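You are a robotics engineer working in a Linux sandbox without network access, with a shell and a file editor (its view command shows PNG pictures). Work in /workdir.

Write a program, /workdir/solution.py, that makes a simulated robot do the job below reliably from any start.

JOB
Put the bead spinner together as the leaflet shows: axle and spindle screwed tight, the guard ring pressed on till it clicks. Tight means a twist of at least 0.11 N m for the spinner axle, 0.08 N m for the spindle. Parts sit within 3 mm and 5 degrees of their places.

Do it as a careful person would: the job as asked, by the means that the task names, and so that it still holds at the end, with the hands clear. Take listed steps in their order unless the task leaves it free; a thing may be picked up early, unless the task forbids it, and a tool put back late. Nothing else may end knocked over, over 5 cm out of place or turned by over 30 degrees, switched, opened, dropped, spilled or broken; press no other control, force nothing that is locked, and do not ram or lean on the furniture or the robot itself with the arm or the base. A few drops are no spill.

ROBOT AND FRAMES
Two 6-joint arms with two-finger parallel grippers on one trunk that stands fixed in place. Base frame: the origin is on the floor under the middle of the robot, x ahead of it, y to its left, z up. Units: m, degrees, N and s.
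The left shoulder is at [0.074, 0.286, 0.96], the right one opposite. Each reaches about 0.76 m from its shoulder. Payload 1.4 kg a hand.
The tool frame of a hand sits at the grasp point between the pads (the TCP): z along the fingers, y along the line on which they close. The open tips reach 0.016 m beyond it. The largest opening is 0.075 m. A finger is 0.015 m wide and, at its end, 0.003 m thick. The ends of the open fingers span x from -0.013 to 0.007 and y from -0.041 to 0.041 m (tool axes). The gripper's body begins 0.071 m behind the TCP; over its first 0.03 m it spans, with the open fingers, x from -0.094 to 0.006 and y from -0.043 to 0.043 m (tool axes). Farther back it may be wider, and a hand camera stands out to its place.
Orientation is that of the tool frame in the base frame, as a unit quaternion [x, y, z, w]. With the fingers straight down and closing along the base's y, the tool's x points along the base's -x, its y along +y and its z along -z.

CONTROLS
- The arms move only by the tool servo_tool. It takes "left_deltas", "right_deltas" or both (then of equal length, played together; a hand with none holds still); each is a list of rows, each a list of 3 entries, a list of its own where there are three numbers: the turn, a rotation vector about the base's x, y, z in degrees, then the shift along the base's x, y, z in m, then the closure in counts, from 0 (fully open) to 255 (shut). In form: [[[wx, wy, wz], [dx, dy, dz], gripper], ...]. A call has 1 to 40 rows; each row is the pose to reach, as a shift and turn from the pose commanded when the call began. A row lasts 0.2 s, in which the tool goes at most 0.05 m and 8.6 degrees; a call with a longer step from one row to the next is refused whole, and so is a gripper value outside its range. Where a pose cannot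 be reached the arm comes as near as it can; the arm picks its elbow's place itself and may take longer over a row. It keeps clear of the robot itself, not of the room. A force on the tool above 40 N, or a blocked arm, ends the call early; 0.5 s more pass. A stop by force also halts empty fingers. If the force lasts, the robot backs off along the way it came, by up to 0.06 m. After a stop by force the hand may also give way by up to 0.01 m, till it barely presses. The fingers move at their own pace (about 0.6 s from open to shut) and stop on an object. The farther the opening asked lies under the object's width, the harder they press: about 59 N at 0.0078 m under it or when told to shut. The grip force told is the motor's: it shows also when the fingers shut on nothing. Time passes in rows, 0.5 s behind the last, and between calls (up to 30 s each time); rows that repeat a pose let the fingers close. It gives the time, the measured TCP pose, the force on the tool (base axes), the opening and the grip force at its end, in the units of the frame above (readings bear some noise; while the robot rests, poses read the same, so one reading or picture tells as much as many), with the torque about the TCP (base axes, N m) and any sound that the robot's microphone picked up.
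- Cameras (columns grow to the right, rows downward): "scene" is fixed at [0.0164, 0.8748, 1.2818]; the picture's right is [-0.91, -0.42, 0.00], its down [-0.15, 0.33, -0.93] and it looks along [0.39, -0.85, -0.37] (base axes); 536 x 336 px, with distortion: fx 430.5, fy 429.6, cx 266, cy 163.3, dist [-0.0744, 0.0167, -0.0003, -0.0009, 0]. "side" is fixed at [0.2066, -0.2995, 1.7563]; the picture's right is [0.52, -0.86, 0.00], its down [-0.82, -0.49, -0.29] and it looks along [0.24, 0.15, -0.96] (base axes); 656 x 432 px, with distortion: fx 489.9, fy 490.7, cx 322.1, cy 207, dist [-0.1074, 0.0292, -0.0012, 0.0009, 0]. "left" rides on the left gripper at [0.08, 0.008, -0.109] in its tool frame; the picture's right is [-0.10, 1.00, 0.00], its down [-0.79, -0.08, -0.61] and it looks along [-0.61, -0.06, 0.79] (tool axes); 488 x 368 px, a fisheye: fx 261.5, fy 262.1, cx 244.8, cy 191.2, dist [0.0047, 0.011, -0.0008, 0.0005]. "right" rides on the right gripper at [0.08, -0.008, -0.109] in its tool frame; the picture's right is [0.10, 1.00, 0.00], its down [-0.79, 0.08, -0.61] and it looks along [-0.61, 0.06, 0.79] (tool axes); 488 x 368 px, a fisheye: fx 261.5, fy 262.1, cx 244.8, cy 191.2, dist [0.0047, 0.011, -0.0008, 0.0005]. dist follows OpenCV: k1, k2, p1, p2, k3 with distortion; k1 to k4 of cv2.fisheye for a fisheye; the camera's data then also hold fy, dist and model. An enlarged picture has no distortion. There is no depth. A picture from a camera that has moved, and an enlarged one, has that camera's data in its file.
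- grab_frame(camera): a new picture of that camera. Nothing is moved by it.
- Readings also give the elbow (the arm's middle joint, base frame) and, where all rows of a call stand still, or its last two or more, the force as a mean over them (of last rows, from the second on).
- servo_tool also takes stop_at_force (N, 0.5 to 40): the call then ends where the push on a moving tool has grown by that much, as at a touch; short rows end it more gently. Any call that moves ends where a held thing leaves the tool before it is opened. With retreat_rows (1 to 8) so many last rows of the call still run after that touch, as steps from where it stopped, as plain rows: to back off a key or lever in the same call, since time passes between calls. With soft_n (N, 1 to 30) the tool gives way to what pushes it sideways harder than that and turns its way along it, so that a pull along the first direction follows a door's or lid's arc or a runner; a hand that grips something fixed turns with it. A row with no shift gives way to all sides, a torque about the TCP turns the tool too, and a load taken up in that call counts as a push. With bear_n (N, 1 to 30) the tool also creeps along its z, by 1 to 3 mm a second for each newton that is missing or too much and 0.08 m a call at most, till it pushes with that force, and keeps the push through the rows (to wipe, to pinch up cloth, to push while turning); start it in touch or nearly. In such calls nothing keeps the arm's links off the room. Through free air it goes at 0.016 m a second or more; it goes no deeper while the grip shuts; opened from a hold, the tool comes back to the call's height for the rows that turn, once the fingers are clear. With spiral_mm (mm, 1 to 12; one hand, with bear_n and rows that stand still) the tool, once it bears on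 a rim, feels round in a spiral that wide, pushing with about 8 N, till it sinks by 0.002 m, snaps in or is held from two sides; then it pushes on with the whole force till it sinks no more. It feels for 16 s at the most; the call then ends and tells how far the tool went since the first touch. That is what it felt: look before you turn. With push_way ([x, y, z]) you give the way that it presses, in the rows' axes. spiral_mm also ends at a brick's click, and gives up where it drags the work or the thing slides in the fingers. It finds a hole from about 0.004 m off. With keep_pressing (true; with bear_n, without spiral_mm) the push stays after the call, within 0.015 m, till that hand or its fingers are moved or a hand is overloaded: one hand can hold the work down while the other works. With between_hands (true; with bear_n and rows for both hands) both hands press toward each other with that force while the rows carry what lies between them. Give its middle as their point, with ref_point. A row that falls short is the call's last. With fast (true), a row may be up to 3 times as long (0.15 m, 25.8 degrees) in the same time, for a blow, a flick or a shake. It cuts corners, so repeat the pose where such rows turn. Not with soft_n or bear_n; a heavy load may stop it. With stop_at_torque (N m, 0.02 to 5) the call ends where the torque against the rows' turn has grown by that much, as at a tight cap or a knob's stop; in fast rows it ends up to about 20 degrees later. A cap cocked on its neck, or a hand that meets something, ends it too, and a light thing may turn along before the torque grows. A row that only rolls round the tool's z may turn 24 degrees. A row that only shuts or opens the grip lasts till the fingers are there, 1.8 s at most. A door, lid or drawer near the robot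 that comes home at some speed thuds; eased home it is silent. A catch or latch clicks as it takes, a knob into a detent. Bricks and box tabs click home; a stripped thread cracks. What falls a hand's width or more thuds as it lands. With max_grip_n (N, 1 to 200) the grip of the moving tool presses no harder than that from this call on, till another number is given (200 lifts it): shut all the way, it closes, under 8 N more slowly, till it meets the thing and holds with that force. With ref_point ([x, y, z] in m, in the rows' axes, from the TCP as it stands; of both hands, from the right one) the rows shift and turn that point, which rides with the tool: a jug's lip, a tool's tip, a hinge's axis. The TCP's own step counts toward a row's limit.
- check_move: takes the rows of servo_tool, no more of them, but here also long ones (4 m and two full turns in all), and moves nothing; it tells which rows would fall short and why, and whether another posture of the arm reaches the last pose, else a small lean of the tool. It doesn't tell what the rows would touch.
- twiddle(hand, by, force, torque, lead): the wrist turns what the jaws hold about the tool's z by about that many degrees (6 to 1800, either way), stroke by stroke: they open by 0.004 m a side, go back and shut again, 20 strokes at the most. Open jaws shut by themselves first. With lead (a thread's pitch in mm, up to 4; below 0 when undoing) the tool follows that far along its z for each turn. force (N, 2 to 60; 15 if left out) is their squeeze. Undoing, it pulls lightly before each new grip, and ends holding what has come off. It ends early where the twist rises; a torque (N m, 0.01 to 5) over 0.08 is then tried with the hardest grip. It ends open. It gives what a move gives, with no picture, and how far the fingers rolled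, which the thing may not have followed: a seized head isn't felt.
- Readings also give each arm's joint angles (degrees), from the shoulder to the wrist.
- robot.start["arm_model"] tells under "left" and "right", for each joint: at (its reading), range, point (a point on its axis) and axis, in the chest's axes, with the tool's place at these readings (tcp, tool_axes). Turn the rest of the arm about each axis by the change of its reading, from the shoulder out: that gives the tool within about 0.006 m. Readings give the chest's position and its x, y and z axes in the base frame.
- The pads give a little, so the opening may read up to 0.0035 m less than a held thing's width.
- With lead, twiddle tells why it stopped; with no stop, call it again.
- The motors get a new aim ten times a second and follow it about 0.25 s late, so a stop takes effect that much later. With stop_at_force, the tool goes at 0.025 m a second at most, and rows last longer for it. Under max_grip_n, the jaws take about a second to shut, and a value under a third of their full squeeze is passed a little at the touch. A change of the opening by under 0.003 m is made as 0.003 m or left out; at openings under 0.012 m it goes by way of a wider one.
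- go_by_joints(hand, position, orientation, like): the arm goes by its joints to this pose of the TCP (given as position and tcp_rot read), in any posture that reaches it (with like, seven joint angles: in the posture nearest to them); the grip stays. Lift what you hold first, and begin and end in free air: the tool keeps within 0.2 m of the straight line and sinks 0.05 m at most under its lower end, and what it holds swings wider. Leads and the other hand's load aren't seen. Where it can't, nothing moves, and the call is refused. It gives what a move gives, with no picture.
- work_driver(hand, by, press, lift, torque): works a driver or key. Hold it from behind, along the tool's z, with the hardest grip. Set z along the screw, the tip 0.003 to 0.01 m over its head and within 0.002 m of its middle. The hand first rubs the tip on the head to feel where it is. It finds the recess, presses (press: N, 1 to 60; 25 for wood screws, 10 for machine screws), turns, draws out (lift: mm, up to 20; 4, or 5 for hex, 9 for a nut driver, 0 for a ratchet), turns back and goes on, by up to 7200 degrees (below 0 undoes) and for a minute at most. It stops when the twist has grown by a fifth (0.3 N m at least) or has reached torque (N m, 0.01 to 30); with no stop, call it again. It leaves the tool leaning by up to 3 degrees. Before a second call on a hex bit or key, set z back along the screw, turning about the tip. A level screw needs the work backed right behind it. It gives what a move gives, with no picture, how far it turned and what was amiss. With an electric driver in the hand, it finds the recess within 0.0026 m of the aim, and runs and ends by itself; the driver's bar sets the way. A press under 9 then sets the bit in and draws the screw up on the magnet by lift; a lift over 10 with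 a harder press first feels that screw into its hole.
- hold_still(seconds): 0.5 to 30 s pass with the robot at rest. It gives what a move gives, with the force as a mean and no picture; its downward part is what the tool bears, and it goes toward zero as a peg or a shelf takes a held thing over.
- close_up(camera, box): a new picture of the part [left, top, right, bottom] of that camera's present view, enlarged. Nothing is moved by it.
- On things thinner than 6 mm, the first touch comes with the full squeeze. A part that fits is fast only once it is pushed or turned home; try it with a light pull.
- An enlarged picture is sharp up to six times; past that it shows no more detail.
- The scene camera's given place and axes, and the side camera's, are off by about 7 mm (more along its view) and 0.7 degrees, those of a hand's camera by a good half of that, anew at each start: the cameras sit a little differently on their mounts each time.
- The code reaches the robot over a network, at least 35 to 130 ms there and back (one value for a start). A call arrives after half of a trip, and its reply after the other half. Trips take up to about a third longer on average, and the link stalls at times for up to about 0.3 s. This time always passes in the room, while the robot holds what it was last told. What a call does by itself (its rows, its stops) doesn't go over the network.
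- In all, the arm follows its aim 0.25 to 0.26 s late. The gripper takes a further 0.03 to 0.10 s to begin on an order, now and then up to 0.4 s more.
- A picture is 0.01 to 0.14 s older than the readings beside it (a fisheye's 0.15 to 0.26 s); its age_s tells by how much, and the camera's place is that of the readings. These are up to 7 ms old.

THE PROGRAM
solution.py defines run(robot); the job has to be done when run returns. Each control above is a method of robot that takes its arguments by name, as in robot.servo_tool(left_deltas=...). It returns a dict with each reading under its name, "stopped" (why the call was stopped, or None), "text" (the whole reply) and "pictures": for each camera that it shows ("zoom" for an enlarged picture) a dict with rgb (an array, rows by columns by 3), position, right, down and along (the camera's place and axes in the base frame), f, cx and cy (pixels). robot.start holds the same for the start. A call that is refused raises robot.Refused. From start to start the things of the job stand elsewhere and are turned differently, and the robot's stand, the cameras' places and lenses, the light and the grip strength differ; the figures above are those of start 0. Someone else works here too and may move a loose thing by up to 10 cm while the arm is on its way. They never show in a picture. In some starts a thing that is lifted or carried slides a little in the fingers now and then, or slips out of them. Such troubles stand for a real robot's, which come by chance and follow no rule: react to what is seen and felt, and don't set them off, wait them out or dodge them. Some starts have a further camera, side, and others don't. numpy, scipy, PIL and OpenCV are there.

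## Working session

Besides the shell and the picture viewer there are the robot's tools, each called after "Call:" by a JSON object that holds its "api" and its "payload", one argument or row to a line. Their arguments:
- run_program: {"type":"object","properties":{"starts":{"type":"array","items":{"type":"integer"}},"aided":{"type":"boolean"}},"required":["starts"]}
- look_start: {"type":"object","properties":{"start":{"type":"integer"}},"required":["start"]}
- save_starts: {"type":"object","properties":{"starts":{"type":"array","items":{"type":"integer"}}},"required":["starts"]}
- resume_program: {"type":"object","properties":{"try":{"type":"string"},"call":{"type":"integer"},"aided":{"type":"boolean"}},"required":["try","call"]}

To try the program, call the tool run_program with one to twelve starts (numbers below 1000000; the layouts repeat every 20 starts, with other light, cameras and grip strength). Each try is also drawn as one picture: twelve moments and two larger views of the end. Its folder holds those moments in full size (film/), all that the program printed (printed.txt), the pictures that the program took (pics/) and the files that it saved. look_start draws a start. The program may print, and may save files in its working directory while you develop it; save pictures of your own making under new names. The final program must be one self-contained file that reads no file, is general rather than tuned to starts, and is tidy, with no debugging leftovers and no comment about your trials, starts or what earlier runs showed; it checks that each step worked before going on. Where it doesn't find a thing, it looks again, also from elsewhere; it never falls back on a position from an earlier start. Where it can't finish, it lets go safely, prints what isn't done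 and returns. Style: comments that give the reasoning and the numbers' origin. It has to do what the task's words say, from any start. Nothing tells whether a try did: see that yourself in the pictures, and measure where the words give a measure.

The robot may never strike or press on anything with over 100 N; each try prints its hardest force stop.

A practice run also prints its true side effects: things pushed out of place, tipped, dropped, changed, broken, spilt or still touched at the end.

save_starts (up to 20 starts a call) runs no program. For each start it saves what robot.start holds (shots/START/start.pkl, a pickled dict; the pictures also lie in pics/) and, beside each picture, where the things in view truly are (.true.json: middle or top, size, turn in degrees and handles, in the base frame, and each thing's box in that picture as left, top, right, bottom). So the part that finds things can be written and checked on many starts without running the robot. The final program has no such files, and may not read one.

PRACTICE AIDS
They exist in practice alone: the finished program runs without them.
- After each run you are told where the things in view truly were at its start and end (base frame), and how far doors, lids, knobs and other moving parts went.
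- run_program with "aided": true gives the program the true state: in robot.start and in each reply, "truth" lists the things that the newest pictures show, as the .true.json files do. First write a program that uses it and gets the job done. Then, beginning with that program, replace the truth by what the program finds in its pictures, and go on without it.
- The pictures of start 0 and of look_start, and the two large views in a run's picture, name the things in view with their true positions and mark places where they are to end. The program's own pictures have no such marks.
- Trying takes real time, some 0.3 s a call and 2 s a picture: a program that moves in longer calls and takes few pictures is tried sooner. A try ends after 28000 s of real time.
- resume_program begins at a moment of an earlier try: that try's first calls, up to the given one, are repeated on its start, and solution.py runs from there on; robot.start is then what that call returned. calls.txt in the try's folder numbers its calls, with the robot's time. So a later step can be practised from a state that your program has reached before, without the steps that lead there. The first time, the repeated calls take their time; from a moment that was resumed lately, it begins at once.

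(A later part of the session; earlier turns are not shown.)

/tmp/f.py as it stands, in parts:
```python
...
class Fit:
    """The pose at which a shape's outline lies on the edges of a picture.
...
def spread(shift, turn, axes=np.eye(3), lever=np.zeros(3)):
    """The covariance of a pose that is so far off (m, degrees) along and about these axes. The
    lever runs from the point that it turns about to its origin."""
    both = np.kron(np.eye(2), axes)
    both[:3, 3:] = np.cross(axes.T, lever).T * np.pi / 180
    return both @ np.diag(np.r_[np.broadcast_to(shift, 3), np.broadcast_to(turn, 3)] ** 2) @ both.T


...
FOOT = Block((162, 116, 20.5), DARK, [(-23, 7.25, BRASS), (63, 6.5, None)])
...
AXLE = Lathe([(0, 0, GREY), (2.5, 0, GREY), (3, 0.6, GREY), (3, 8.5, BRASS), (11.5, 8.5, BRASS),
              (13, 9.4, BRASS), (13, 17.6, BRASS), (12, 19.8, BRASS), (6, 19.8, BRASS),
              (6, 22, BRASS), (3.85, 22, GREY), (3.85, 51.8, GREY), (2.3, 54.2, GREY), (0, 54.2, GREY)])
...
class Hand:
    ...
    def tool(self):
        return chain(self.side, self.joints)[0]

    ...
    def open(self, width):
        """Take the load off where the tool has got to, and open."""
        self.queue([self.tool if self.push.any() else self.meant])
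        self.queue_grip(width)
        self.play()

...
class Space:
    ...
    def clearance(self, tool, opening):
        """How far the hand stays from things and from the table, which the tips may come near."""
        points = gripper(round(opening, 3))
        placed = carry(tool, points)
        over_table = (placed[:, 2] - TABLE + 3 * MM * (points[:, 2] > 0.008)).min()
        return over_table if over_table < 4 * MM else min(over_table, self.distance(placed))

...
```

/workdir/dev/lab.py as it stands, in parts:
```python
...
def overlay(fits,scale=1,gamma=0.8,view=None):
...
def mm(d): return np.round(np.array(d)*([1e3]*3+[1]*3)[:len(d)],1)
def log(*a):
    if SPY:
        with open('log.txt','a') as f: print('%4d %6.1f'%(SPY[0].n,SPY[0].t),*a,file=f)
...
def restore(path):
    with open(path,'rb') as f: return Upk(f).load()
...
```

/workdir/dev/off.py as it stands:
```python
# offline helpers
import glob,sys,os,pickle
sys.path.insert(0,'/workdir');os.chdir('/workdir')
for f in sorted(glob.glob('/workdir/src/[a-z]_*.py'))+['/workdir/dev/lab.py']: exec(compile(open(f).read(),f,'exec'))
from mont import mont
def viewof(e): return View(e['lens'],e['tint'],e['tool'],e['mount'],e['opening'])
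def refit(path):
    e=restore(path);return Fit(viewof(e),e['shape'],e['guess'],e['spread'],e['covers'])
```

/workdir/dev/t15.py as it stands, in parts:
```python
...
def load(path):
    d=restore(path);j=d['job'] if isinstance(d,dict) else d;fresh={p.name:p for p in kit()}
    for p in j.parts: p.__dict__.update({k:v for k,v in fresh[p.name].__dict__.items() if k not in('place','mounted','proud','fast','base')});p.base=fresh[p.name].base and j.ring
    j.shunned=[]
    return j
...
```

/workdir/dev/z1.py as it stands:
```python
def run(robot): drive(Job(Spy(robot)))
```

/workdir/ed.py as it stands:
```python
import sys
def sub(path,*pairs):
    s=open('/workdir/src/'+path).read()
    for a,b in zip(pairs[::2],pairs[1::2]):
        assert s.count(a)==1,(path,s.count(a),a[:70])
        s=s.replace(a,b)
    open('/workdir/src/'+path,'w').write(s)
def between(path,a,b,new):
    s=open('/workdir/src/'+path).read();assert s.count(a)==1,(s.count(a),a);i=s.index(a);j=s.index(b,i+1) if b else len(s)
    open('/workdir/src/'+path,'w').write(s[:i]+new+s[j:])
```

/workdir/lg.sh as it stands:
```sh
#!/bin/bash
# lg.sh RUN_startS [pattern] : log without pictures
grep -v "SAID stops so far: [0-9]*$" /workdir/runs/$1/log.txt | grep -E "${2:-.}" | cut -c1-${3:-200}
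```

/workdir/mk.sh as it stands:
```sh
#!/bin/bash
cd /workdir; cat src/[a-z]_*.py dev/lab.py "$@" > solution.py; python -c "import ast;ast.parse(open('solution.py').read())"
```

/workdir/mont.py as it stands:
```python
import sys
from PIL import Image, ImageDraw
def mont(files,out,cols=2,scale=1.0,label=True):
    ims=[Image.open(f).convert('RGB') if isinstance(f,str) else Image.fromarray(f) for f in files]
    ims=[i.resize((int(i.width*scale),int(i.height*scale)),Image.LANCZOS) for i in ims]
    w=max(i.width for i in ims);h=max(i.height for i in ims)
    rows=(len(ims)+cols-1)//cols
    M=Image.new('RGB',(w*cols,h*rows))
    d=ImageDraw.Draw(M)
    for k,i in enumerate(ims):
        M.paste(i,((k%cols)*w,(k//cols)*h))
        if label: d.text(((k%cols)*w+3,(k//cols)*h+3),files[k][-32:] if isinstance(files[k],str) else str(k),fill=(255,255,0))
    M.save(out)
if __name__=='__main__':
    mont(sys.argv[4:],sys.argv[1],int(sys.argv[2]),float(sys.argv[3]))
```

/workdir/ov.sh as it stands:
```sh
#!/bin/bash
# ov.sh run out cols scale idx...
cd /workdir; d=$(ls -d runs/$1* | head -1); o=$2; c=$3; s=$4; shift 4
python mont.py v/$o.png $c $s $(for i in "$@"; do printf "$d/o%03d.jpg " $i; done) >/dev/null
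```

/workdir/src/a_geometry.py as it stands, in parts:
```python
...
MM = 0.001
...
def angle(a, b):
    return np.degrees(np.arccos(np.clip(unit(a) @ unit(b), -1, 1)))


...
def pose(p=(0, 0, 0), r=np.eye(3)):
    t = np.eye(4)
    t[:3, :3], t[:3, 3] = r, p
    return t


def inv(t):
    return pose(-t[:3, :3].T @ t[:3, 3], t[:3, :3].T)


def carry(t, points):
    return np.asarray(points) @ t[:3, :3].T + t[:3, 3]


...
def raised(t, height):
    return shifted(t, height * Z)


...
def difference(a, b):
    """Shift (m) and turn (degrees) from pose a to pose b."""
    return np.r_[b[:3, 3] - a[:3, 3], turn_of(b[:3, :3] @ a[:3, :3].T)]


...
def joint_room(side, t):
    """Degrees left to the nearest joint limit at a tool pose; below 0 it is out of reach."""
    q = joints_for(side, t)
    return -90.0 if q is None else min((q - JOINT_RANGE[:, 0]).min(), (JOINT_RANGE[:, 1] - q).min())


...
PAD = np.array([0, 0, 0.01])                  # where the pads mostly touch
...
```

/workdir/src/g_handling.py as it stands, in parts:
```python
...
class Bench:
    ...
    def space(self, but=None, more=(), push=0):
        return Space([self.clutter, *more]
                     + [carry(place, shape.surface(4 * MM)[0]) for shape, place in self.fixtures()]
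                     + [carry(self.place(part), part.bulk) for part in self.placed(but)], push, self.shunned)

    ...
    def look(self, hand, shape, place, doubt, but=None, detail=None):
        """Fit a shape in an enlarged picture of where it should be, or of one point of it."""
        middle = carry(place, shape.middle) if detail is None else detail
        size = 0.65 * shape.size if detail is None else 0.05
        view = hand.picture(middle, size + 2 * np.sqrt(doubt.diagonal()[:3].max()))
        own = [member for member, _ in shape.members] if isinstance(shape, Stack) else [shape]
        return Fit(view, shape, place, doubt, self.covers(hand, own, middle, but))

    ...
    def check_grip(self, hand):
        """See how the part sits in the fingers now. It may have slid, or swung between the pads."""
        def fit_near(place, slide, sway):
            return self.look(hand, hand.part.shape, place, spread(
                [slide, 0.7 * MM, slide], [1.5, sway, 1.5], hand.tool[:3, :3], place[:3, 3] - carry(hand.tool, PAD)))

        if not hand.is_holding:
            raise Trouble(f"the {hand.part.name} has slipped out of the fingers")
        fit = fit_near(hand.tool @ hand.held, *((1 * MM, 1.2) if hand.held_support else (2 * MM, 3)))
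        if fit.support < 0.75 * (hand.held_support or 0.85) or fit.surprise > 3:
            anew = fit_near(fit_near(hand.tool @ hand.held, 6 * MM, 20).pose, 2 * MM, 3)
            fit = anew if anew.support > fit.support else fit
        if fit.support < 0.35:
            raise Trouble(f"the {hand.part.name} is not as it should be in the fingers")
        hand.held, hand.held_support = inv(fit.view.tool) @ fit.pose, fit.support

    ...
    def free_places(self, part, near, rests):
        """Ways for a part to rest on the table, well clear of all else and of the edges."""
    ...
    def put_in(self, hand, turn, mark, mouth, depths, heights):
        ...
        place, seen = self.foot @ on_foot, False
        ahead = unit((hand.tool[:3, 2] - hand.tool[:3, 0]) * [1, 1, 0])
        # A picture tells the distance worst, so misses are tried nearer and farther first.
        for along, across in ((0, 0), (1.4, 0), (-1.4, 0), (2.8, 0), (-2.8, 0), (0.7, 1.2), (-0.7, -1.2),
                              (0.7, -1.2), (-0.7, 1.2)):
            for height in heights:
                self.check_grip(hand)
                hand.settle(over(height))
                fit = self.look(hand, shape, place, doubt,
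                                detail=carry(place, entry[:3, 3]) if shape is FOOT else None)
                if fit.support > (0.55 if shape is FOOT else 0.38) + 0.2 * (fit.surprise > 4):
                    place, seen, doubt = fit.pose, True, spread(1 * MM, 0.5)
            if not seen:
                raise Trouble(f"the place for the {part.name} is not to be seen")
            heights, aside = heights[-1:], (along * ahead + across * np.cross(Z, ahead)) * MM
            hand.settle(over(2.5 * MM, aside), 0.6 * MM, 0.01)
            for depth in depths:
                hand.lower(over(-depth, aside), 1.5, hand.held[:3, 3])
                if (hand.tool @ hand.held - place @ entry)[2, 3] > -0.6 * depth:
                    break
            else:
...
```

```bash
cd /workdir && ./lg.sh 056_start140 . 200 | awk '$1>=222 && $1<=290' | grep -v SAID | head -70
```

```text
 222  462.6   o063 r sight 0.88/135 s0.5 [-0.   0.   0.1 -0.1  0.  -0.1]
 223  462.6   o064 r BEARING 0.76/369 s0.3 [-0.   0.4  0.3 -0.1 -0.  -0. ]
 223  462.6 CONFIRMED second bearing T:earing [0.537, -0.053] y154 t0 z0.797 T:earing [0.537, -0.053] y165 t0 z0.774 T:r foot [0.533, -0.075] y-101 t0 z0.74
 223  462.6 DUMP 5
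 223  462.6 STEP 5 lay the spindle ready
 223  462.6 DUMP 6
 223  462.6 STEP 6 set the bowl on
 229  477.4   o065 l BOWL 0.90/308 s2.3 [-1.  -2.7  5.9  0.8  0.1 -0. ]
 232  480.1   o066 l BOWL 0.87/316 s0.8 [-0.1  0.5  0.   0.7  0.2  0. ]
 233  482.3 AT bowl left hd -39 lean 45 room 72 miss [ 0.3  0.4 -0.7]
 234  484.3 shut left 0.033
 236  486.8   o067 l BOWL 0.90/278 s1.1 [-0.4  0.2  0.2  1.1  0.2  0. ]
 238  489.6   o068 l sight 0.85/110 s2.7 [-0.3  0.5  0.4  0.3  0.1  0. ]
 239  489.6   o069 l BOWL 0.27/282 s1.3 [ 0.5 -0.6  1.1 -0.2 -0.1  0. ]
 240  489.6   o070 l BOWL 0.87/295 s1.6 [ 0.2 -0.9 -9.3 -0.6  0.3  0. ]
 241  489.6   o071 l BOWL 0.88/289 s0.1 [ 0.  -0.1  0.1 -0.   0.  -0. ]
 243  492.2   o072 l Stack 0.12/195 s0.7 [-0.1  0.8 -0.2 -0.1 -0.  -0. ]
 243  492.2 TROUBLE the place for the bowl is not to be seen [('set_bowl', 1860), ('mount', 1750), ('put_in', 1682)]
 245  494.4   o073 l BOWL 0.92/296 s1.5 [-0.6  0.   1.3  0.1 -0.2 -0. ]
 247  496.8   o074 l sight 0.93/89 s1.4 [ 0.   0.8  0.7  0.2  0.2 -0.6]
 248  496.8   o075 l BOWL 0.89/302 s0.2 [-0.1  0.2 -0.   0.1  0.   0. ]
 250  498.4   o076 l Stack 0.19/186 s0.3 [-0.1 -0.2  0.1  0.  -0.1  0. ]
 250  498.4 TROUBLE the place for the bowl is not to be seen [('set_bowl', 1860), ('mount', 1750), ('put_in', 1682)]
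 251  500.9 TROUBLE there is no place to lay it down [('recover', 2015), ('put_aside', 1641), ('cheapest', 1239)]
 252  500.9   o077 l BOWL 0.91/297 s3.0 [-0.7 -0.7  2.7 -0.3 -0.2  0. ]
 253  500.9   o078 l BOWL 0.91/288 s0.5 [-0.2 -0.3  0.3 -0.   0.   0. ]
 254  500.9   o079 l BOWL 0.92/290 s0.0 [ 0. -0.  0. -0. -0. -0.]
 256  504.7   o080 l sight 0.95/62 s1.7 [-2.9 -0.3  0.3  0.3  0.   0.4]
 257  504.7   o081 l BOWL 0.93/302 s0.1 [ 0.  0. -0.  0. -0. -0.]
 260  507.3   o082 l Stack 0.74/214 s2.1 [1.7 0.1 1.6 0.3 0.5 0. ]
 265  515.5 press 1.5 short [ 0.6 -0.5 -0.1]
 266  517.4 press 1.5 short [ 0.9 -0.3 -1.1]
 267  519.2 press 1.5 short [ 0.6 -1.3  0.2]
 268  521.0 press 1.5 short [ 0.9 -1.3  2.3]
 271  524.9   o083 l sight 0.98/61 s1.9 [ 2.5 -0.4  0.2 -0.   0.4  0.3]
 272  524.9   o084 l BOWL 0.95/309 s1.7 [-1.2  1.8  1.8  0.6  0.7 -0. ]
 272  524.9 CONFIRMED bowl T:r bowl [0.536, -0.053] y113 t0 z0.774 T:r foot [0.533, -0.075] y-101 t0 z0.74
 272  524.9 DUMP 7
 272  524.9 STEP 7 press the guard ring on
 277  541.6   o085 r RING 0.86/305 s0.8 [ 3.   2.3  1.7  0.1  0.2 -0. ]
 279  543.4   o086 r RING 0.91/314 s0.3 [-0.2 -0.   0.1  0.   0.3  0. ]
 280  545.5 AT guard ring right hd 29 lean 35 room 71 miss [-0.3 -0.3 -1.9]
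 281  547.6 shut right 0.0028
 283  550.2   o087 r RING 0.89/302 s1.7 [ 2.4  2.2  0.2  0.1  0.5 -1. ]
 285  553.6   o088 r sight 0.92/62 s0.9 [-1.2 -1.5 -0.  -0.  -0.1 -0.5]
 286  553.6   o089 r RING 0.93/319 s0.3 [ 0.  -0.   0.2 -0.1 -0.  -0. ]
 288  555.3   o090 r BOWL 0.95/221 s1.6 [ 0.9  0.   0.1 -0.4  0.6 -0. ]
 289  555.3   o091 r RING 0.95/319 s0.1 [-0.  -0.1  0.  -0.1 -0.   0. ]
```

```bash
cd /workdir && ./lg.sh 056_start150 . 200 | awk '$1>=12 && $1<=150' | head -100
```

```text
  12   25.5   o004 r sight 0.88/148 s1.6 [-0.8 -0.3  0.  -0.   0.1 -0.6]
  14   29.2   o005 r sight 0.73/161 s1.3 [-1.2 -0.4  0.1 -0.1 -0.2 -0.8]
  16   33.0   o006 r sight 0.72/108 s1.8 [-1.8 -1.3  0.5  0.1 -0.3 -1.3]
  16   33.0 FOUND foot [454.8 -95.6] -85 rack [ 392.3 -276.4] axle (324, -89, 753, -29, 89) earing (300, -279, 768, 0, 0) sleeve (345, -279, 773, 0, 0) earing (386, -276, 768, 0, 0) bowl (449, 85, 769
  16   33.0 DUMP 1
  16   33.0 STEP 1 screw the axle in
  18   65.4 INSPECTED axle [330.  -83.6 753. ] -25 89 T:r axle [0.335, -0.083] y-11 t90 z0.74
  22   70.7   o007 r AXLE 0.62/196 s1.8 [ 1.1 -1.   0.2  0.8  1.6 -0.7]
  24   72.3   o008 r AXLE 0.70/220 s0.3 [0.1 0.1 0.3 0.1 0.2 0.2]
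  25   74.4 AT axle right hd -25 lean 4 room 49 miss [ 0.5  0.7 -1.3]
  26   76.2 shut right 0.0066
  28   78.5   o009 r AXLE 0.82/147 s0.7 [ 1.1 -0.5  0.7  0.2  0.2  0. ]
  30   83.2   o010 r sight 0.92/166 s2.7 [ 1.8  1.7  0.1  0.   0.5 -1.2]
  31   83.2   o011 r AXLE 0.75/147 s0.2 [-0.2  0.1  0.   0.1  0.  -0. ]
  35   86.6   o012 r FOOT 0.95/102 s2.5 [ 1.6 -2.2  0.8 -0.   0.5 -0.5]
  36   86.6   o013 r AXLE 0.74/147 s0.2 [-0.2  0.1 -0.  -0.1 -0.1  0. ]
  40   90.1   o014 r FOOT 0.95/119 s0.8 [-0.7 -0.   0.1 -0.1  0.1 -0.1]
  44   94.8 press 1.5 short [ 0.2 -0.  -0.8]
  50  105.7   o015 r AXLE 0.68/160 s1.0 [ 6.2 -2.  -0.8  0.3  0.2  0. ]
  53  108.3   o016 r AXLE 0.64/213 s0.6 [-0.  -0.4  0.3  0.5 -0.2  0. ]
  57  113.5 AT axle right hd 9 lean 25 room 66 miss [-0.  -0.   1.1]
  58  115.5 shut right 0.0066
  60  117.9   o017 r AXLE 0.64/135 s2.1 [ 3.1  2.  -1.4  2.7 -4.1  0.1]
  61  117.9   o018 r AXLE 0.72/83 s1.0 [ 3.9  1.7 -1.9  2.1 -4.   0.1]
  62  117.9   o019 r AXLE 0.62/137 s0.6 [-0.4  0.1  0.4  0.5 -0.2  0. ]
  64  121.1   o020 r sight 0.89/229 s1.6 [-0.5 -0.2 -0.1 -0.1 -0.3 -0.4]
  65  121.1   o021 r AXLE 0.63/134 s0.9 [ 0.2 -0.6  0.2 -1.  -0.5  0. ]
  69  124.4   o022 r FOOT 1.00/110 s2.7 [ 1.9 -1.4 -0.2  0.1  1.   0.2]
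  70  124.4   o023 r AXLE 0.64/132 s0.3 [ 0.2 -0.1  0.2 -0.3 -0.1  0. ]
  74  127.9   o024 r FOOT 0.95/88 s2.3 [ 2.   0.2  0.9 -0.  -0.4 -0. ]
  78  132.6 press 1.5 short [ 1.3 -0.5  1.7]
  80  134.4   o025 r AXLE 0.60/136 s0.6 [-0.5  0.5  0.1  0.7  0.4 -0. ]
  83  136.5   o026 r FOOT 1.00/86 s1.8 [-0.1  1.6  0.7  0.1  0.1  0.2]
  88  142.2 press 1.5 short [-1.1  0.3  1. ]
  91  145.9   o027 r sight 0.92/109 s1.2 [ 0.6  0.4 -0.1 -0.   0.3 -0.1]
  92  145.9   o028 r AXLE 0.11/208 s1.8 [ 3.8 -0.4  1.1  0.2  0.3 -0. ]
  92  145.9 TROUBLE the axle is not where it should be [('screw_in_axle', 1825), ('mount', 1751), ('leave', 1757), ('new', 2125), ('confirm', 1708), ('lose', 1515)]
  96  157.6   o029 l sight 0.91/161 s1.5 [ 0.7 -0.6 -0.4 -0.3  0.3 -0.6]
  98  161.0   o030 l sight 0.65/122 s1.4 [-1.3  0.3  0.5  0.3 -0.3  0.4]
 100  165.2   o031 l sight 0.75/99 s1.1 [ 0.9 -0.1 -0.5 -0.2  0.1  0.4]
 103  174.2   o032 r sight 0.87/138 s0.8 [ 0.3  0.1 -0.2  0.2  0.1  0. ]
 105  177.7   o033 r sight 0.61/144 s0.5 [-0.3 -0.2  0.   0.  -0.1 -0.2]
 107  181.7   o034 r sight 0.68/118 s1.2 [ 0.4  0.5 -0.7  0.2  0.3  0.2]
 107  181.7 FOUND foot [456.7 -93.8] -86 rack [ 391.3 -273.1] axle (491, -53, 770, 31, 104) earing None sleeve (343, -275, 773, 0, 0) earing (384, -271, 768, 0, 0) bowl (452, 88, 769, 0, 0) d ring (32
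 109  214.5 INSPECTED axle [491.1 -49.9 770.6] 33 104 T:r axle [0.496, -0.055] y99 t105 z0.747
 114  231.5   o035 l AXLE 0.69/131 s3.2 [-5.1 -1.3 -7.6 -0.8  1.4 -1.9]
 116  233.3   o036 l AXLE 0.75/134 s1.1 [-0.9  0.3 -1.  -0.3  0.6 -0.3]
 120  238.3 AT axle left hd -132 lean 10 room 20 miss [ 0.1  1.8 -2.2]
 121  240.1 shut left 0.0246
 127  254.9 press 1 short [-0.2  1.3  0.9]
 130  258.7 TROUBLE the axle is not where it should be [('screw_in_axle', 1824), ('stand_axle_up', 1814), ('holder_of', 1731), ('fetch', 1586), ('lay_ready', 1581), ('lay_anew', 1619), ('lay_down', 16
 133  264.8   o037 l sight 0.80/126 s1.4 [ 3.6 -0.7 -0.7 -0.3  0.5 -1. ]
 135  270.1   o038 l sight 0.87/150 s1.0 [-2.2 -0.1  0.1  0.1 -0.2  0.5]
 137  272.4   o039 l sight 0.77/70 s1.1 [ 1.2  0.4 -0.6 -0.3  0.2  0.2]
 140  281.4   o040 r sight 0.87/105 s0.7 [-0.4 -0.2 -0.1  0.1  0.1  0. ]
 142  284.7   o041 r sight 0.67/162 s0.6 [-0.  -0.1 -0.   0.1  0.2 -0. ]
 144  288.3   o042 r sight 0.61/133 s0.9 [-0.8 -0.7  0.3 -0.  -0.2 -0.3]
 144  288.3 FOUND foot [457.3 -94.2] -86 rack [ 391. -273.] axle (321, -77, 750, -175, 104) earing (299, -277, 768, 0, 0) sleeve (343, -275, 773, 0, 0) earing (384, -273, 768, 0, 0) bowl (453, 89, 769
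 146  319.7 INSPECTED axle [323.  -77.7 750.1] -170 104 T:r axle [0.33, -0.079] y-74 t105 z0.726
```

```bash
cd /workdir && ./ov.sh 056_start140 a 3 1 69 70 72 76 82 83; ./ov.sh 056_start150 b 4 1 16 17 19 23 24 25 26 28
```

```text
(no output)
```

View /workdir/v/a.png

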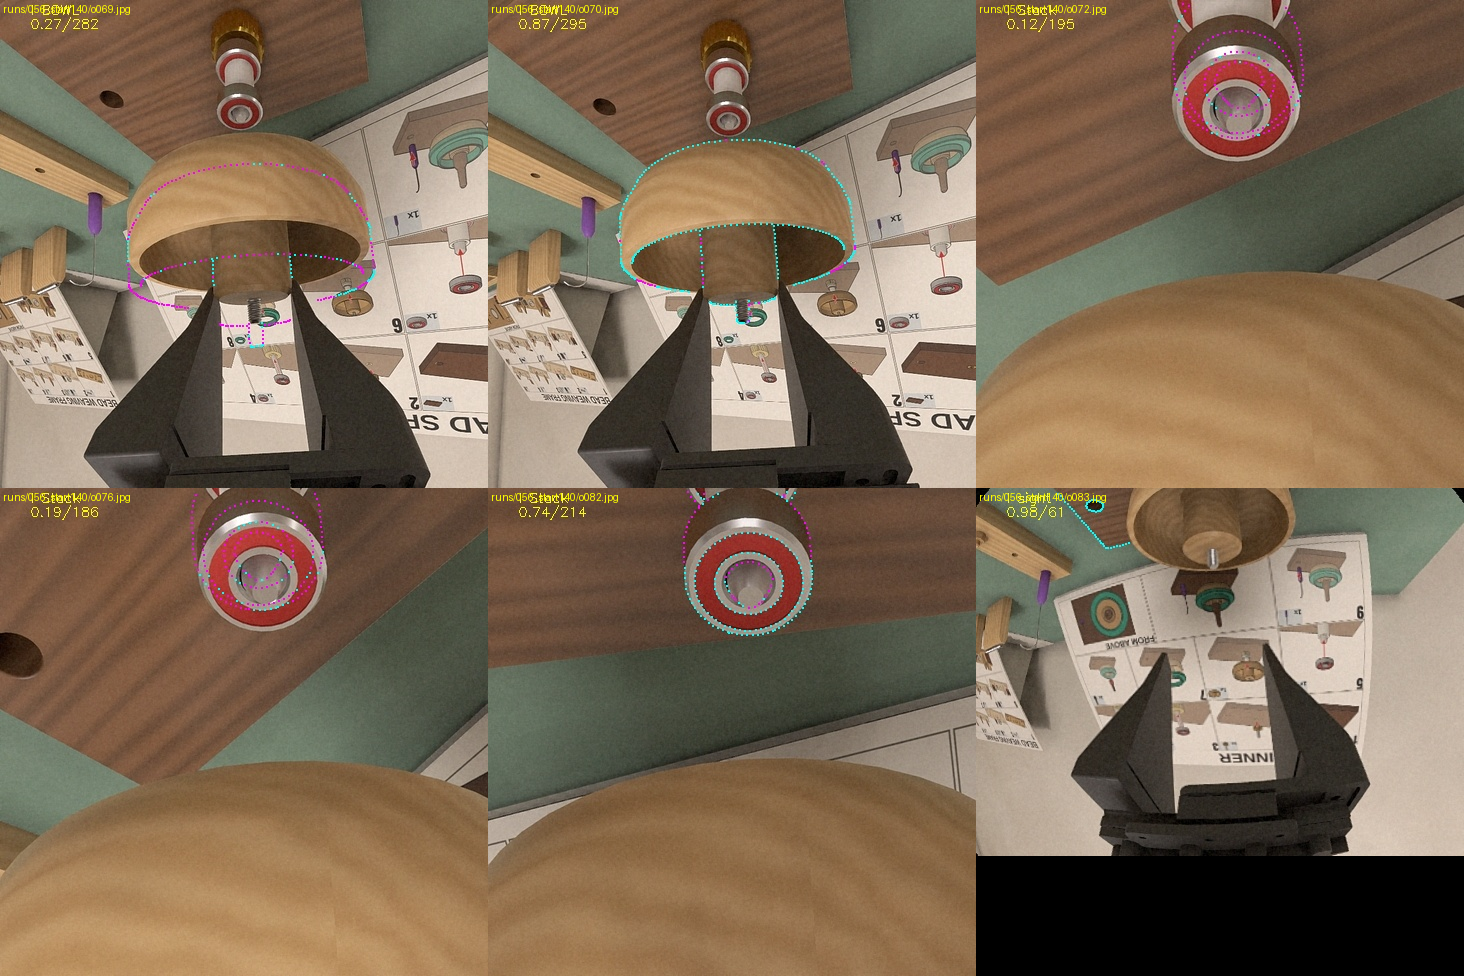

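View /workdir/v/b.png

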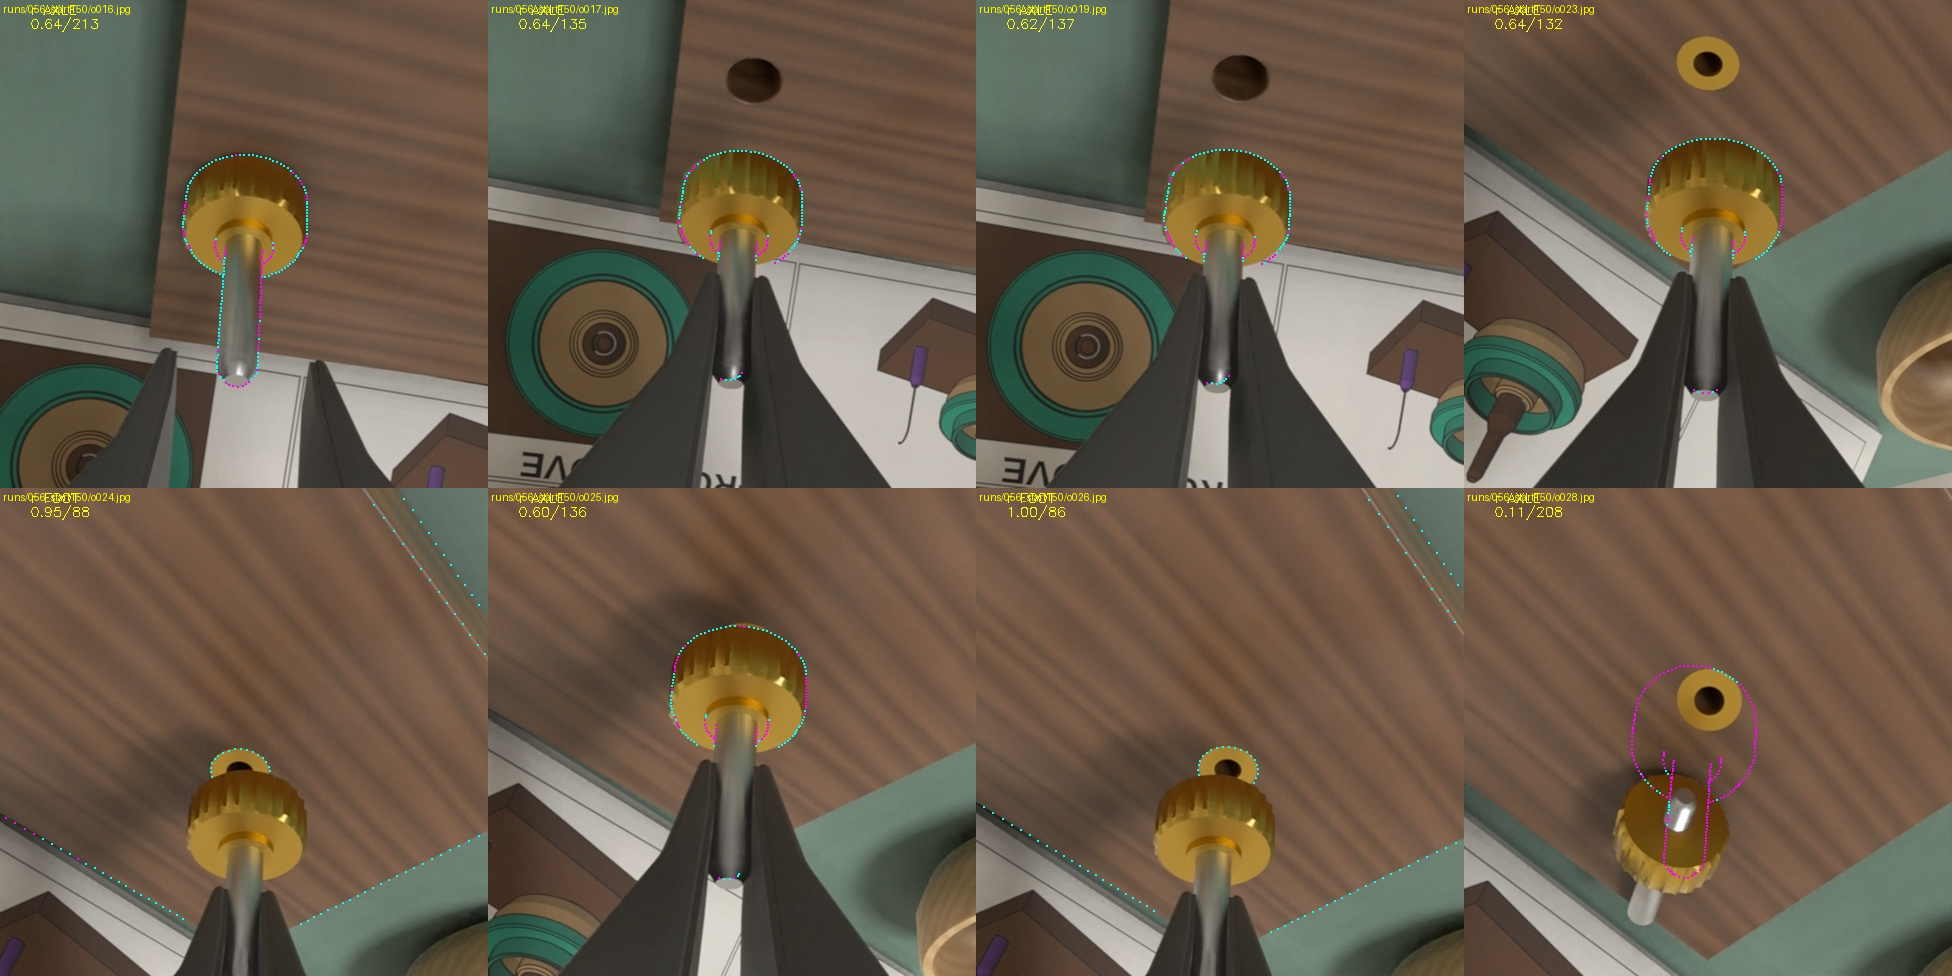

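```bash
cd /workdir && cat > dev/t29.py <<'E'
exec(open('/workdir/dev/off.py').read())
for d in sorted(sum([glob.glob('runs/%s*'%a) for a in sys.argv[1:]],[])):
    if not os.path.exists(d+'/log.txt'): continue
    L=open(d+'/log.txt').read().split('\n');out=[];on=False
    for l in L:
        if 'STEP 2' in l or 'CONFIRMED axle' in l: break
        if 'AT axle' in l: out=[l.split('AT axle')[1].split('room')[0]];on=True;continue
        if on and ' AXLE ' in l:
            k=int(l.split()[2][1:]);e=restore('%s/fit%03d.pkl'%(d,k));t=e['truth'].get('spinner axle')
            if e['opening']<0.01: out.append('%.2f:%.0f/%s'%(e['support'],angle(e['pose'][:3,2],Z),t and int(t[0]['tilt'])))
        if on and 'press 1.5' in l: out.append('P'+l.split('short')[1].split()[-1].strip(']'))
        if 'TROUBLE' in l and on: print(d[5:],*out,'TROUBLE');out=[];on=False
    print(d[5:],*out)
E
python dev/t29.py 050 051 052 056
```

```text
050_start100  right hd 89 lean 19  0.74:105/105 0.83:26/26 0.86:25/25 P-1.4
050_start101  right hd 106 lean 19  0.83:105/105 0.78:26/26 0.75:25/25 P0.7
050_start102  right hd -97 lean 10  TROUBLE
050_start102  right hd 46 lean 19  0.85:105/104 0.81:26/26 0.86:25/25 P-0.1
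050_start103  right hd 120 lean 19  0.78:105/105 0.78:26/26 0.80:25/25 P-0.1
050_start104  right hd -89 lean 19  0.82:105/105 0.80:26/26 0.76:25/25 P-0.4
050_start105  right hd 90 lean 19  0.88:105/105 0.80:26/26 0.78:25/26 P-0.3
050_start106  right hd -3 lean 19  0.84:105/104 0.82:26/26 0.84:25/25 P0.3
050_start107  right hd 29 lean 10  TROUBLE
050_start107  right hd -41 lean 19  0.81:104/104 0.76:26/26 0.75:25/25 P-1.2
050_start108  right hd -57 lean 10  TROUBLE
050_start108  right hd 88 lean 19  0.81:105/105 0.79:26/26 0.79:25/25 P-0.2
050_start8  right hd 89 lean 19  0.84:105/105 0.80:26/26 0.82:25/25 P
051_start13  right hd 0 lean 35  0.77:0/1 0.77:1/2 0.75:1/1 P
051_start14  right hd 0 lean 35  0.77:0/1 0.75:0/1 0.76:0/1 P-0.4
051_start15  right hd 0 lean 55  0.75:1/1 0.74:1/1 0.78:0/0 P4.2 0.67:0/0 P3.3 0.69:0/0 P-1.2
051_start16  left hd -39 lean 25  0.79:1/1 0.74:1/1 0.73:0/0 P-0.7
051_start18  left hd -39 lean 35  0.75:1/1 0.74:1/1 0.76:0/1 P1.8 0.73:1/1 P-0.7
051_start9  left hd -39 lean 35  0.74:1/1 0.74:1/2 0.71:0/2 P3.7 0.64:0/2 P3.2 0.73:1/2 P2.3 0.69:0/2 P2.8 0.70:1/2 P3.5 0.73:0/1 P-0.4
052_start114  right hd 0 lean 35  0.73:0/1 0.73:1/2 0.74:0/1 P-1.4
052_start119  right hd -9 lean 45  0.81:1/2 0.82:0/1 0.84:0/1 P-0.4
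052_start120  right hd 19 lean 45  0.76:1/1 0.76:1/1 0.83:0/1 P0.1
052_start127  left hd 9 lean 35  0.74:1/1 0.72:1/1 0.69:1/1 P3.9 0.71:0/1 P-0.6
052_start128  right hd 0 lean 55  0.81:1/1 0.84:1/1 0.85:0/0 P4.1 0.76:0/0 P2.9 0.79:1/1 P-0.9
052_start137  right hd 0 lean 55  0.84:1/1 0.77:1/1 0.89:0/0 P2.6 0.67:0/1 P-1.8
056_start140  right hd 9 lean 45  0.80:1/1 0.82:0/1 0.81:0/1 P-0.6
056_start147  right hd 119 lean 10  0.59:90/90 0.73:89/90 0.63:90/90 TROUBLE
056_start147  left hd 9 lean 35  0.30:2/2 0.77:2/2 0.67:2/2 0.69:1/1 0.67:0/1 P0.1
056_start150  right hd 9 lean 25  0.64:4/0 0.72:4/0 0.62:5/0 0.63:1/5 0.64:0/4 P1.7 0.60:1/5 P TROUBLE
056_start150  left hd -132 lean 10  TROUBLE
056_start150  right hd 9 lean 25  0.66:1/1 0.75:1/0 0.76:0/1 P3.4 0.70:0/1 P-0.2
056_start161  right hd 19 lean 35  0.75:1/1 0.73:0/2 0.73:0/2 P1.3
056_start162  right hd 69 lean 25  0.77:1/1 0.71:1/1 0.71:0/0 P-1.2
056_start163  right hd 39 lean 25  0.74:1/1 0.81:1/0 0.85:0/1 P-0.5
```

```bash
cd /workdir && cat > dev/t30.py <<'E'
exec(open('/workdir/dev/off.py').read())
e=restore('runs/056_start150/fit017.pkl');v=viewof(e);ims=[]
for slide,sway in ((2,3),(1.5,1.5),(1,1.2),(0.5,0.5),(0.1,0.1)):
    f=Fit(v,AXLE,e['guess'],spread([slide*MM,0.7*MM,slide*MM],[1.5,sway,1.5],v.tool[:3,:3],e['guess'][:3,3]-carry(v.tool,PAD)),e['covers'])
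    print(slide,sway,round(f.support,2),mm(difference(f.guess,f.pose)))
    ims.append(overlay([f],3)[400:1250,450:1100])
cv2.imwrite('v/a.png',np.hstack([ims[0],ims[2],ims[4]])[...,::-1])
E
python dev/t30.py
```

```text
2 3 0.64 [ 3.1  2.  -1.4  2.7 -4.1  0.1]
1.5 1.5 0.63 [ 0.1  0.7  0.   0.3 -0.  -0. ]
1 1.2 0.62 [ 0.1  0.8  0.   0.3 -0.1 -0. ]
0.5 0.5 0.6 [ 0.1  0.7  0.1  0.3 -0.  -0. ]
0.1 0.1 0.59 [-0.   0.7  0.1  0.2  0.   0.1]
```

View /workdir/v/a.png

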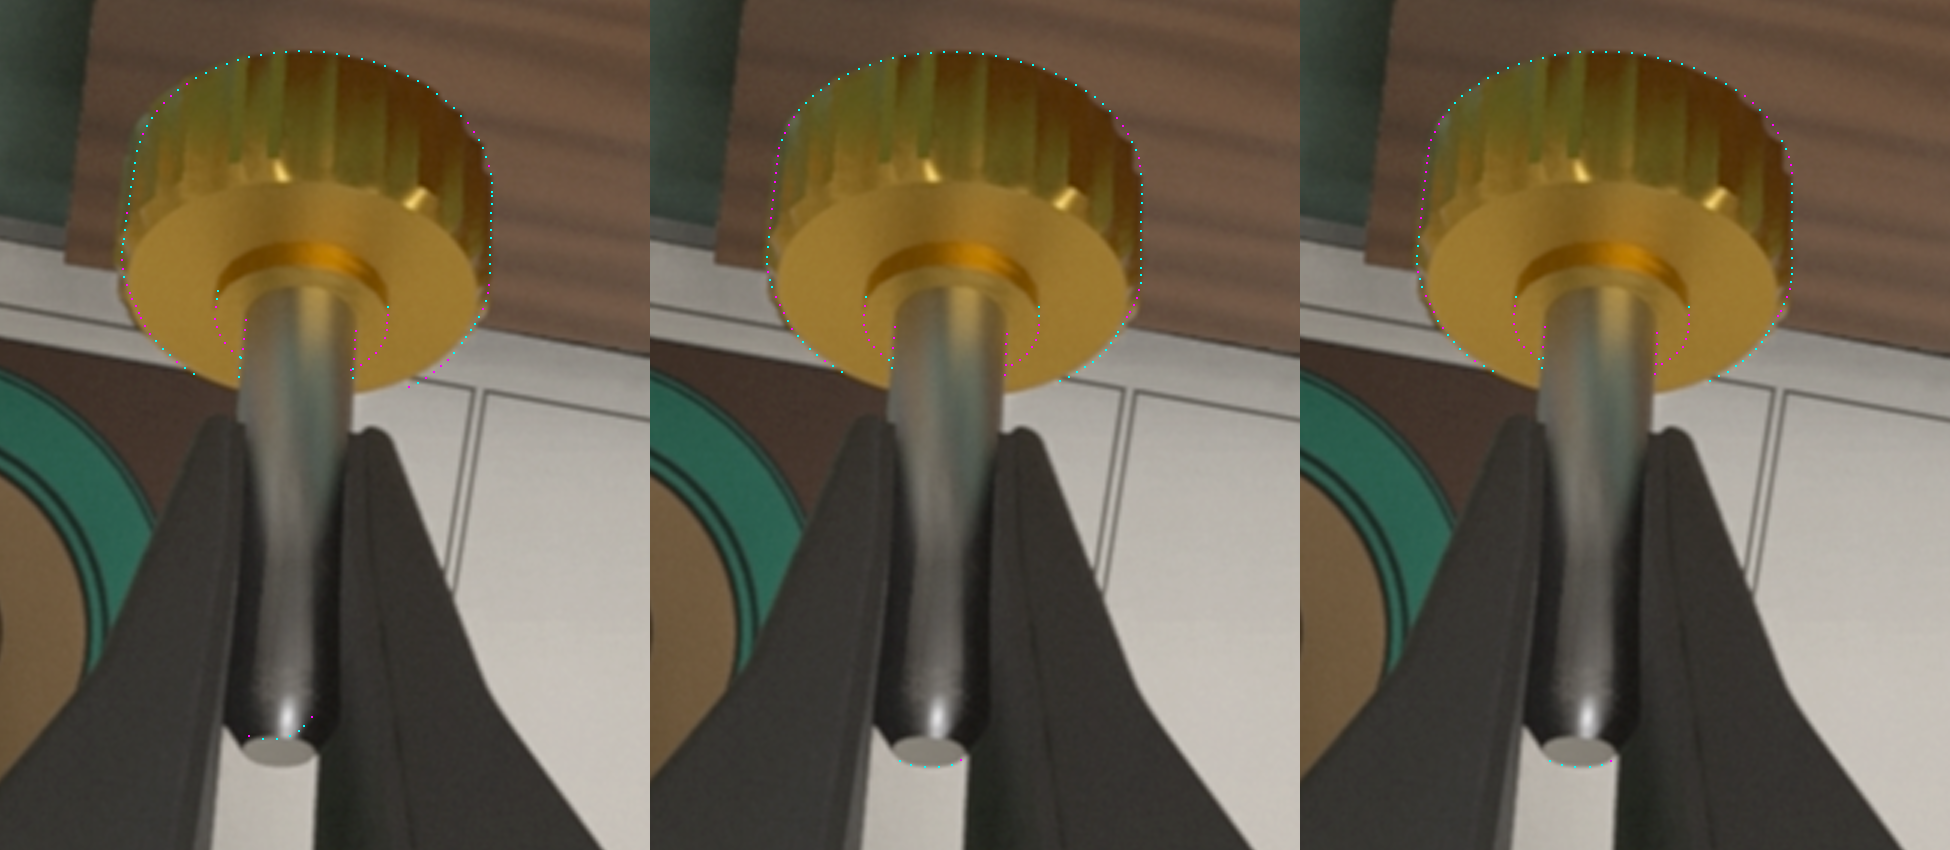

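```bash
cd /workdir && cat > dev/t31.py <<'E'
exec(open('/workdir/dev/off.py').read())
NM={'AXLE':'spinner axle','BEARING':'ball bearing','SLEEVE':'spacer sleeve','BOWL':'spinner bowl','RING':'guard ring','SPINDLE':'spindle','NEEDLE':'beading needle'}
n=0
for d in sorted(sum([glob.glob('runs/%s*'%a) for a in sys.argv[1:]],[])):
    if not os.path.exists(d+'/log.txt'): continue
    L=open(d+'/log.txt').read().split('\n')
    for a,l in zip(L,L[1:]):
        if ' shut ' in a and len(l.split())>5 and l.split()[2][0]=='o' and l.split()[4] in NM:
            k=int(l.split()[2][1:]);e=restore('%s/fit%03d.pkl'%(d,k));v=viewof(e);t=e['truth'].get(NM[l.split()[4]])
            if abs(np.sqrt(np.linalg.eigvalsh(e['spread'][3:,3:]).max())-3)>0.01: continue
            fs=[Fit(v,e['shape'],e['guess'],spread([slide*MM,0.7*MM,slide*MM],[1.5,sway,1.5],v.tool[:3,:3],e['guess'][:3,3]-carry(v.tool,PAD)),e['covers']) for slide,sway in ((1,1.2),(2,3))]
            df=mm(difference(fs[0].pose,fs[1].pose));n+=1
            if np.linalg.norm(df[:3])>1.2 or np.linalg.norm(df[3:])>1.5 or abs(fs[0].support-fs[1].support)>.07:
                print(d[5:],k,l.split()[4],*['%.2f s%.1f t%.0f'%(f.support,f.surprise,angle(f.pose[:3,2],Z)) for f in fs],'true',t and [x['tilt'] for x in t],df,flush=True)
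print(n)
E
(python dev/t31.py 045 046 047 048 049 050 051 > /tmp/a.txt & python dev/t31.py 052 056 > /tmp/b.txt; wait); cat /tmp/a.txt /tmp/b.txt
```

```text
047_start1 75 RING 0.91 s3.0 t1 0.91 s2.0 t1 true [1] [ 0.   0.  -0.   0.  -0.   1.6]
047_start3 79 RING 0.95 s3.3 t1 0.94 s2.2 t1 true [1] [ 0.   0.  -0.   0.  -0.   1.9]
049_start5 78 RING 0.83 s3.4 t0 0.83 s2.5 t0 true [1] [ 0.   0.  -0.   0.  -0.   1.8]
051_start13 21 AXLE 0.72 s0.7 t1 0.75 s0.7 t0 true [1] [ 1.1  0.  -0.5  0.  -1.  -0. ]
051_start13 92 RING 0.91 s3.1 t0 0.91 s2.1 t0 true [1] [ 0.   0.  -0.   0.   0.   1.8]
051_start16 80 RING 0.95 s3.1 t1 0.95 s2.0 t1 true [2] [-0.  -0.  -0.  -0.   0.  -1.8]
051_start9 17 AXLE 0.70 s0.6 t1 0.74 s1.1 t1 true [1] [ 1.5 -1.5 -0.9 -1.6 -1.5  0. ]
137
052_start127 90 RING 0.90 s3.3 t1 0.90 s2.5 t1 true [1] [-0.  -0.  -0.  -0.   0.  -1.7]
052_start127 104 SPINDLE 0.90 s5.7 t96 1.00 s4.5 t94 true [97] [-0.1  0.1 -1.1 -1.4  1.1  0.3]
052_start127 133 NEEDLE 0.70 s6.3 t8 0.69 s5.9 t8 true [8] [-0.1  2.1 -0.   2.5  0.1  0.1]
056_start140 87 RING 0.87 s2.5 t1 0.89 s1.7 t1 true [1] [ 0.   0.1 -0.   0.1  0.   1.5]
056_start147 28 AXLE 0.13 s0.7 t1 0.30 s3.3 t2 true [2] [-2.7  0.1 -5.8  0.6  0.4 -0. ]
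056_start150 17 AXLE 0.62 s0.8 t0 0.64 s2.1 t4 true [0] [ 3.   1.2 -1.4  2.4 -4.   0.1]
056_start150 55 AXLE 0.67 s1.8 t1 0.67 s0.9 t1 true [1] [ 1.   0.4 -0.5  0.7 -1.5 -0. ]
056_start163 91 RING 0.93 s3.4 t1 0.92 s2.3 t1 true [1] [ 0.  0. -0.  0. -0.  2.]
100
```

```bash
cd /workdir && ./lg.sh 056_start150 . 330 | awk '$1>=415 && $1<=445' | grep -E "FOUND|RING|TROUB|AT"; ./lg.sh 056_start150 FOUND 420;  ./lg.sh 056_start162 "FOUND" 420; cat > dev/t32.py <<'E'
exec(open('/workdir/dev/t15.py').read().split('class Stop')[0])
j=load('runs/056_start140/job_6.pkl');h=j.hands['left'];p=j.bowl;h.part,h.held=p,p.grips[-1];p.place=None
pl=j.free_places(p,np.array([.53,-.05,.9]),[raised(p.rests[0],4*MM)])
print(len(pl),j.front,j.left,[mm(q[:3,3]) for q in pl[::24]])
sp=j.space()
for q in pl[::6]: t=q@inv(h.held);print(round(joint_room('left',t)),round(sp.clearance(t,0.053)*1e3),end=' | ')
E
python dev/t32.py
```

```text
 422  832.5   o115 r RING 0.10/316 s3.0 [19.1  4.2  2.8  0.4 -0.1  0. ]
 422  832.5 TROUBLE the guard ring is not where it should be [('press_ring_on', 1865), ('mount', 1745), ('holder_of', 1731), ('fetch', 1587), ('take', 1526), ('new', 2125), ('approach', 1505), ('lose', 1515)]
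 437  867.1 FOUND foot [454.6 -91.2] -87 rack [ 390.2 -274.3] d ring (405, 89, 752, 0, 0) pindle (308, -186, 749, 103, 96) needle (473, -271, 769, 0, 0)
 443  889.0   o122 r RING 0.86/325 s1.2 [0.5 1.7 2.7 0.3 0.5 0. ]
 445  890.7   o123 r RING 0.90/334 s0.7 [-0.8  0.7 -0.2  0.2  0.5  0. ]
  16   33.0 FOUND foot [454.8 -95.6] -85 rack [ 392.3 -276.4] axle (324, -89, 753, -29, 89) earing (300, -279, 768, 0, 0) sleeve (345, -279, 773, 0, 0) earing (386, -276, 768, 0, 0) bowl (449, 85, 769, 0, 0) d ring (320, 61, 752, 0, 0) pindle (289, -167, 749, 125, 96) needle (476, -271, 769, 0, 0)
 107  181.7 FOUND foot [456.7 -93.8] -86 rack [ 391.3 -273.1] axle (491, -53, 770, 31, 104) earing None sleeve (343, -275, 773, 0, 0) earing (384, -271, 768, 0, 0) bowl (452, 88, 769, 0, 0) d ring (321, 64, 752, 0, 0) pindle (289, -165, 749, 125, 96) needle (474, -266, 769, 0, 0)
 144  288.3 FOUND foot [457.3 -94.2] -86 rack [ 391. -273.] axle (321, -77, 750, -175, 104) earing (299, -277, 768, 0, 0) sleeve (343, -275, 773, 0, 0) earing (384, -273, 768, 0, 0) bowl (453, 89, 769, 0, 0) d ring (322, 66, 752, 0, 0) pindle (290, -162, 749, 125, 96) needle (475, -268, 769, 0, 0)
 437  867.1 FOUND foot [454.6 -91.2] -87 rack [ 390.2 -274.3] d ring (405, 89, 752, 0, 0) pindle (308, -186, 749, 103, 96) needle (473, -271, 769, 0, 0)
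  16   31.0 FOUND foot [374.7 -31. ] -74 rack [ 365.8 -201.1] axle (324, -266, 753, -8, 89) earing None sleeve (316, -200, 773, 0, 0) earing None bowl (443, 181, 769, 0, 0) d ring (296, 159, 752, 0, 0) pindle (242, -33, 749, 30, 96) needle (450, -193, 769, 0, 0)
 140  370.9 FOUND foot [372.5 -38.3] -76 rack [ 373.2 -208.9] earing (282, -211, 768, 0, 0) sleeve (322, -210, 773, 0, 0) earing (364, -204, 768, 0, 0) bowl (444, 174, 769, 0, 0) d ring (298, 152, 752, 0, 0) pindle (245, -42, 749, 29, 96) needle (456, -200, 769, 0, 0)
24 0.3720000000000002 0.20400000000000074 [array([ 430., -340.,  744.])]
-90 30 | -90 2 | -90 22 | -90 30 | 
```

```bash
cd /workdir && python - <<'E'
exec(open('/workdir/ed.py').read())
sub('g_handling.py',
'''        fit = fit_near(hand.tool @ hand.held, *((1 * MM, 1.2) if hand.held_support else (2 * MM, 3)))
        if fit.support < 0.75 * (hand.held_support or 0.85) or fit.surprise > 3:
            anew = fit_near(fit_near(hand.tool @ hand.held, 6 * MM, 20).pose, 2 * MM, 3)
            fit = anew if anew.support > fit.support else fit
''',
'''        fit = fit_near(hand.tool @ hand.held, 1 * MM, 1.2)
        if fit.support < 0.75 * (hand.held_support or 0.85) or fit.surprise > 4:
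            # A wide search also finds false fits, so it has to do clearly better.
            anew = fit_near(fit_near(hand.tool @ hand.held, 6 * MM, 20).pose, 2 * MM, 3)
            fit = anew if anew.support > fit.support + 0.05 else fit
''',
'''                fit = self.look(hand, shape, place, doubt,
                                detail=carry(place, entry[:3, 3]) if shape is FOOT else None)
                if fit.support > (0.55 if shape is FOOT else 0.38) + 0.2 * (fit.surprise > 4):
                    place, seen, doubt = fit.pose, True, spread(1 * MM, 0.5)
''',
'''                for wider in (False,) if seen else (False, True):
                    fit = self.look(hand, shape, place, doubt + wider * spread(4 * MM, 0),
                                    detail=carry(place, entry[:3, 3]) if shape is FOOT else None)
                    if fit.support > (0.55 if shape is FOOT else 0.38) + 0.2 * (wider or fit.surprise > 4):
                        place, seen, doubt = fit.pose, True, spread(1 * MM, 0.5)
                        break
''')
E
cat > dev/t33.py <<'E'
exec(open('/workdir/dev/off.py').read())
for k in (72,76,82):
    e=restore('runs/056_start140/fit%03d.pkl'%k);f=Fit(viewof(e),e['shape'],e['guess'],e['spread']+spread(4*MM,0),e['covers']);print(round(f.support,2),mm(difference(f.guess,f.pose)))
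E
python dev/t33.py; ./mk.sh dev/z1.py
```

```text
0.72 [ 1.2 -0.5  2.8  0.4 -0.   0. ]
0.73 [ 1.2 -0.8  3.2  0.3 -0.  -0. ]
0.74 [1.9 0.1 1.6 0.3 0.4 0. ]
```

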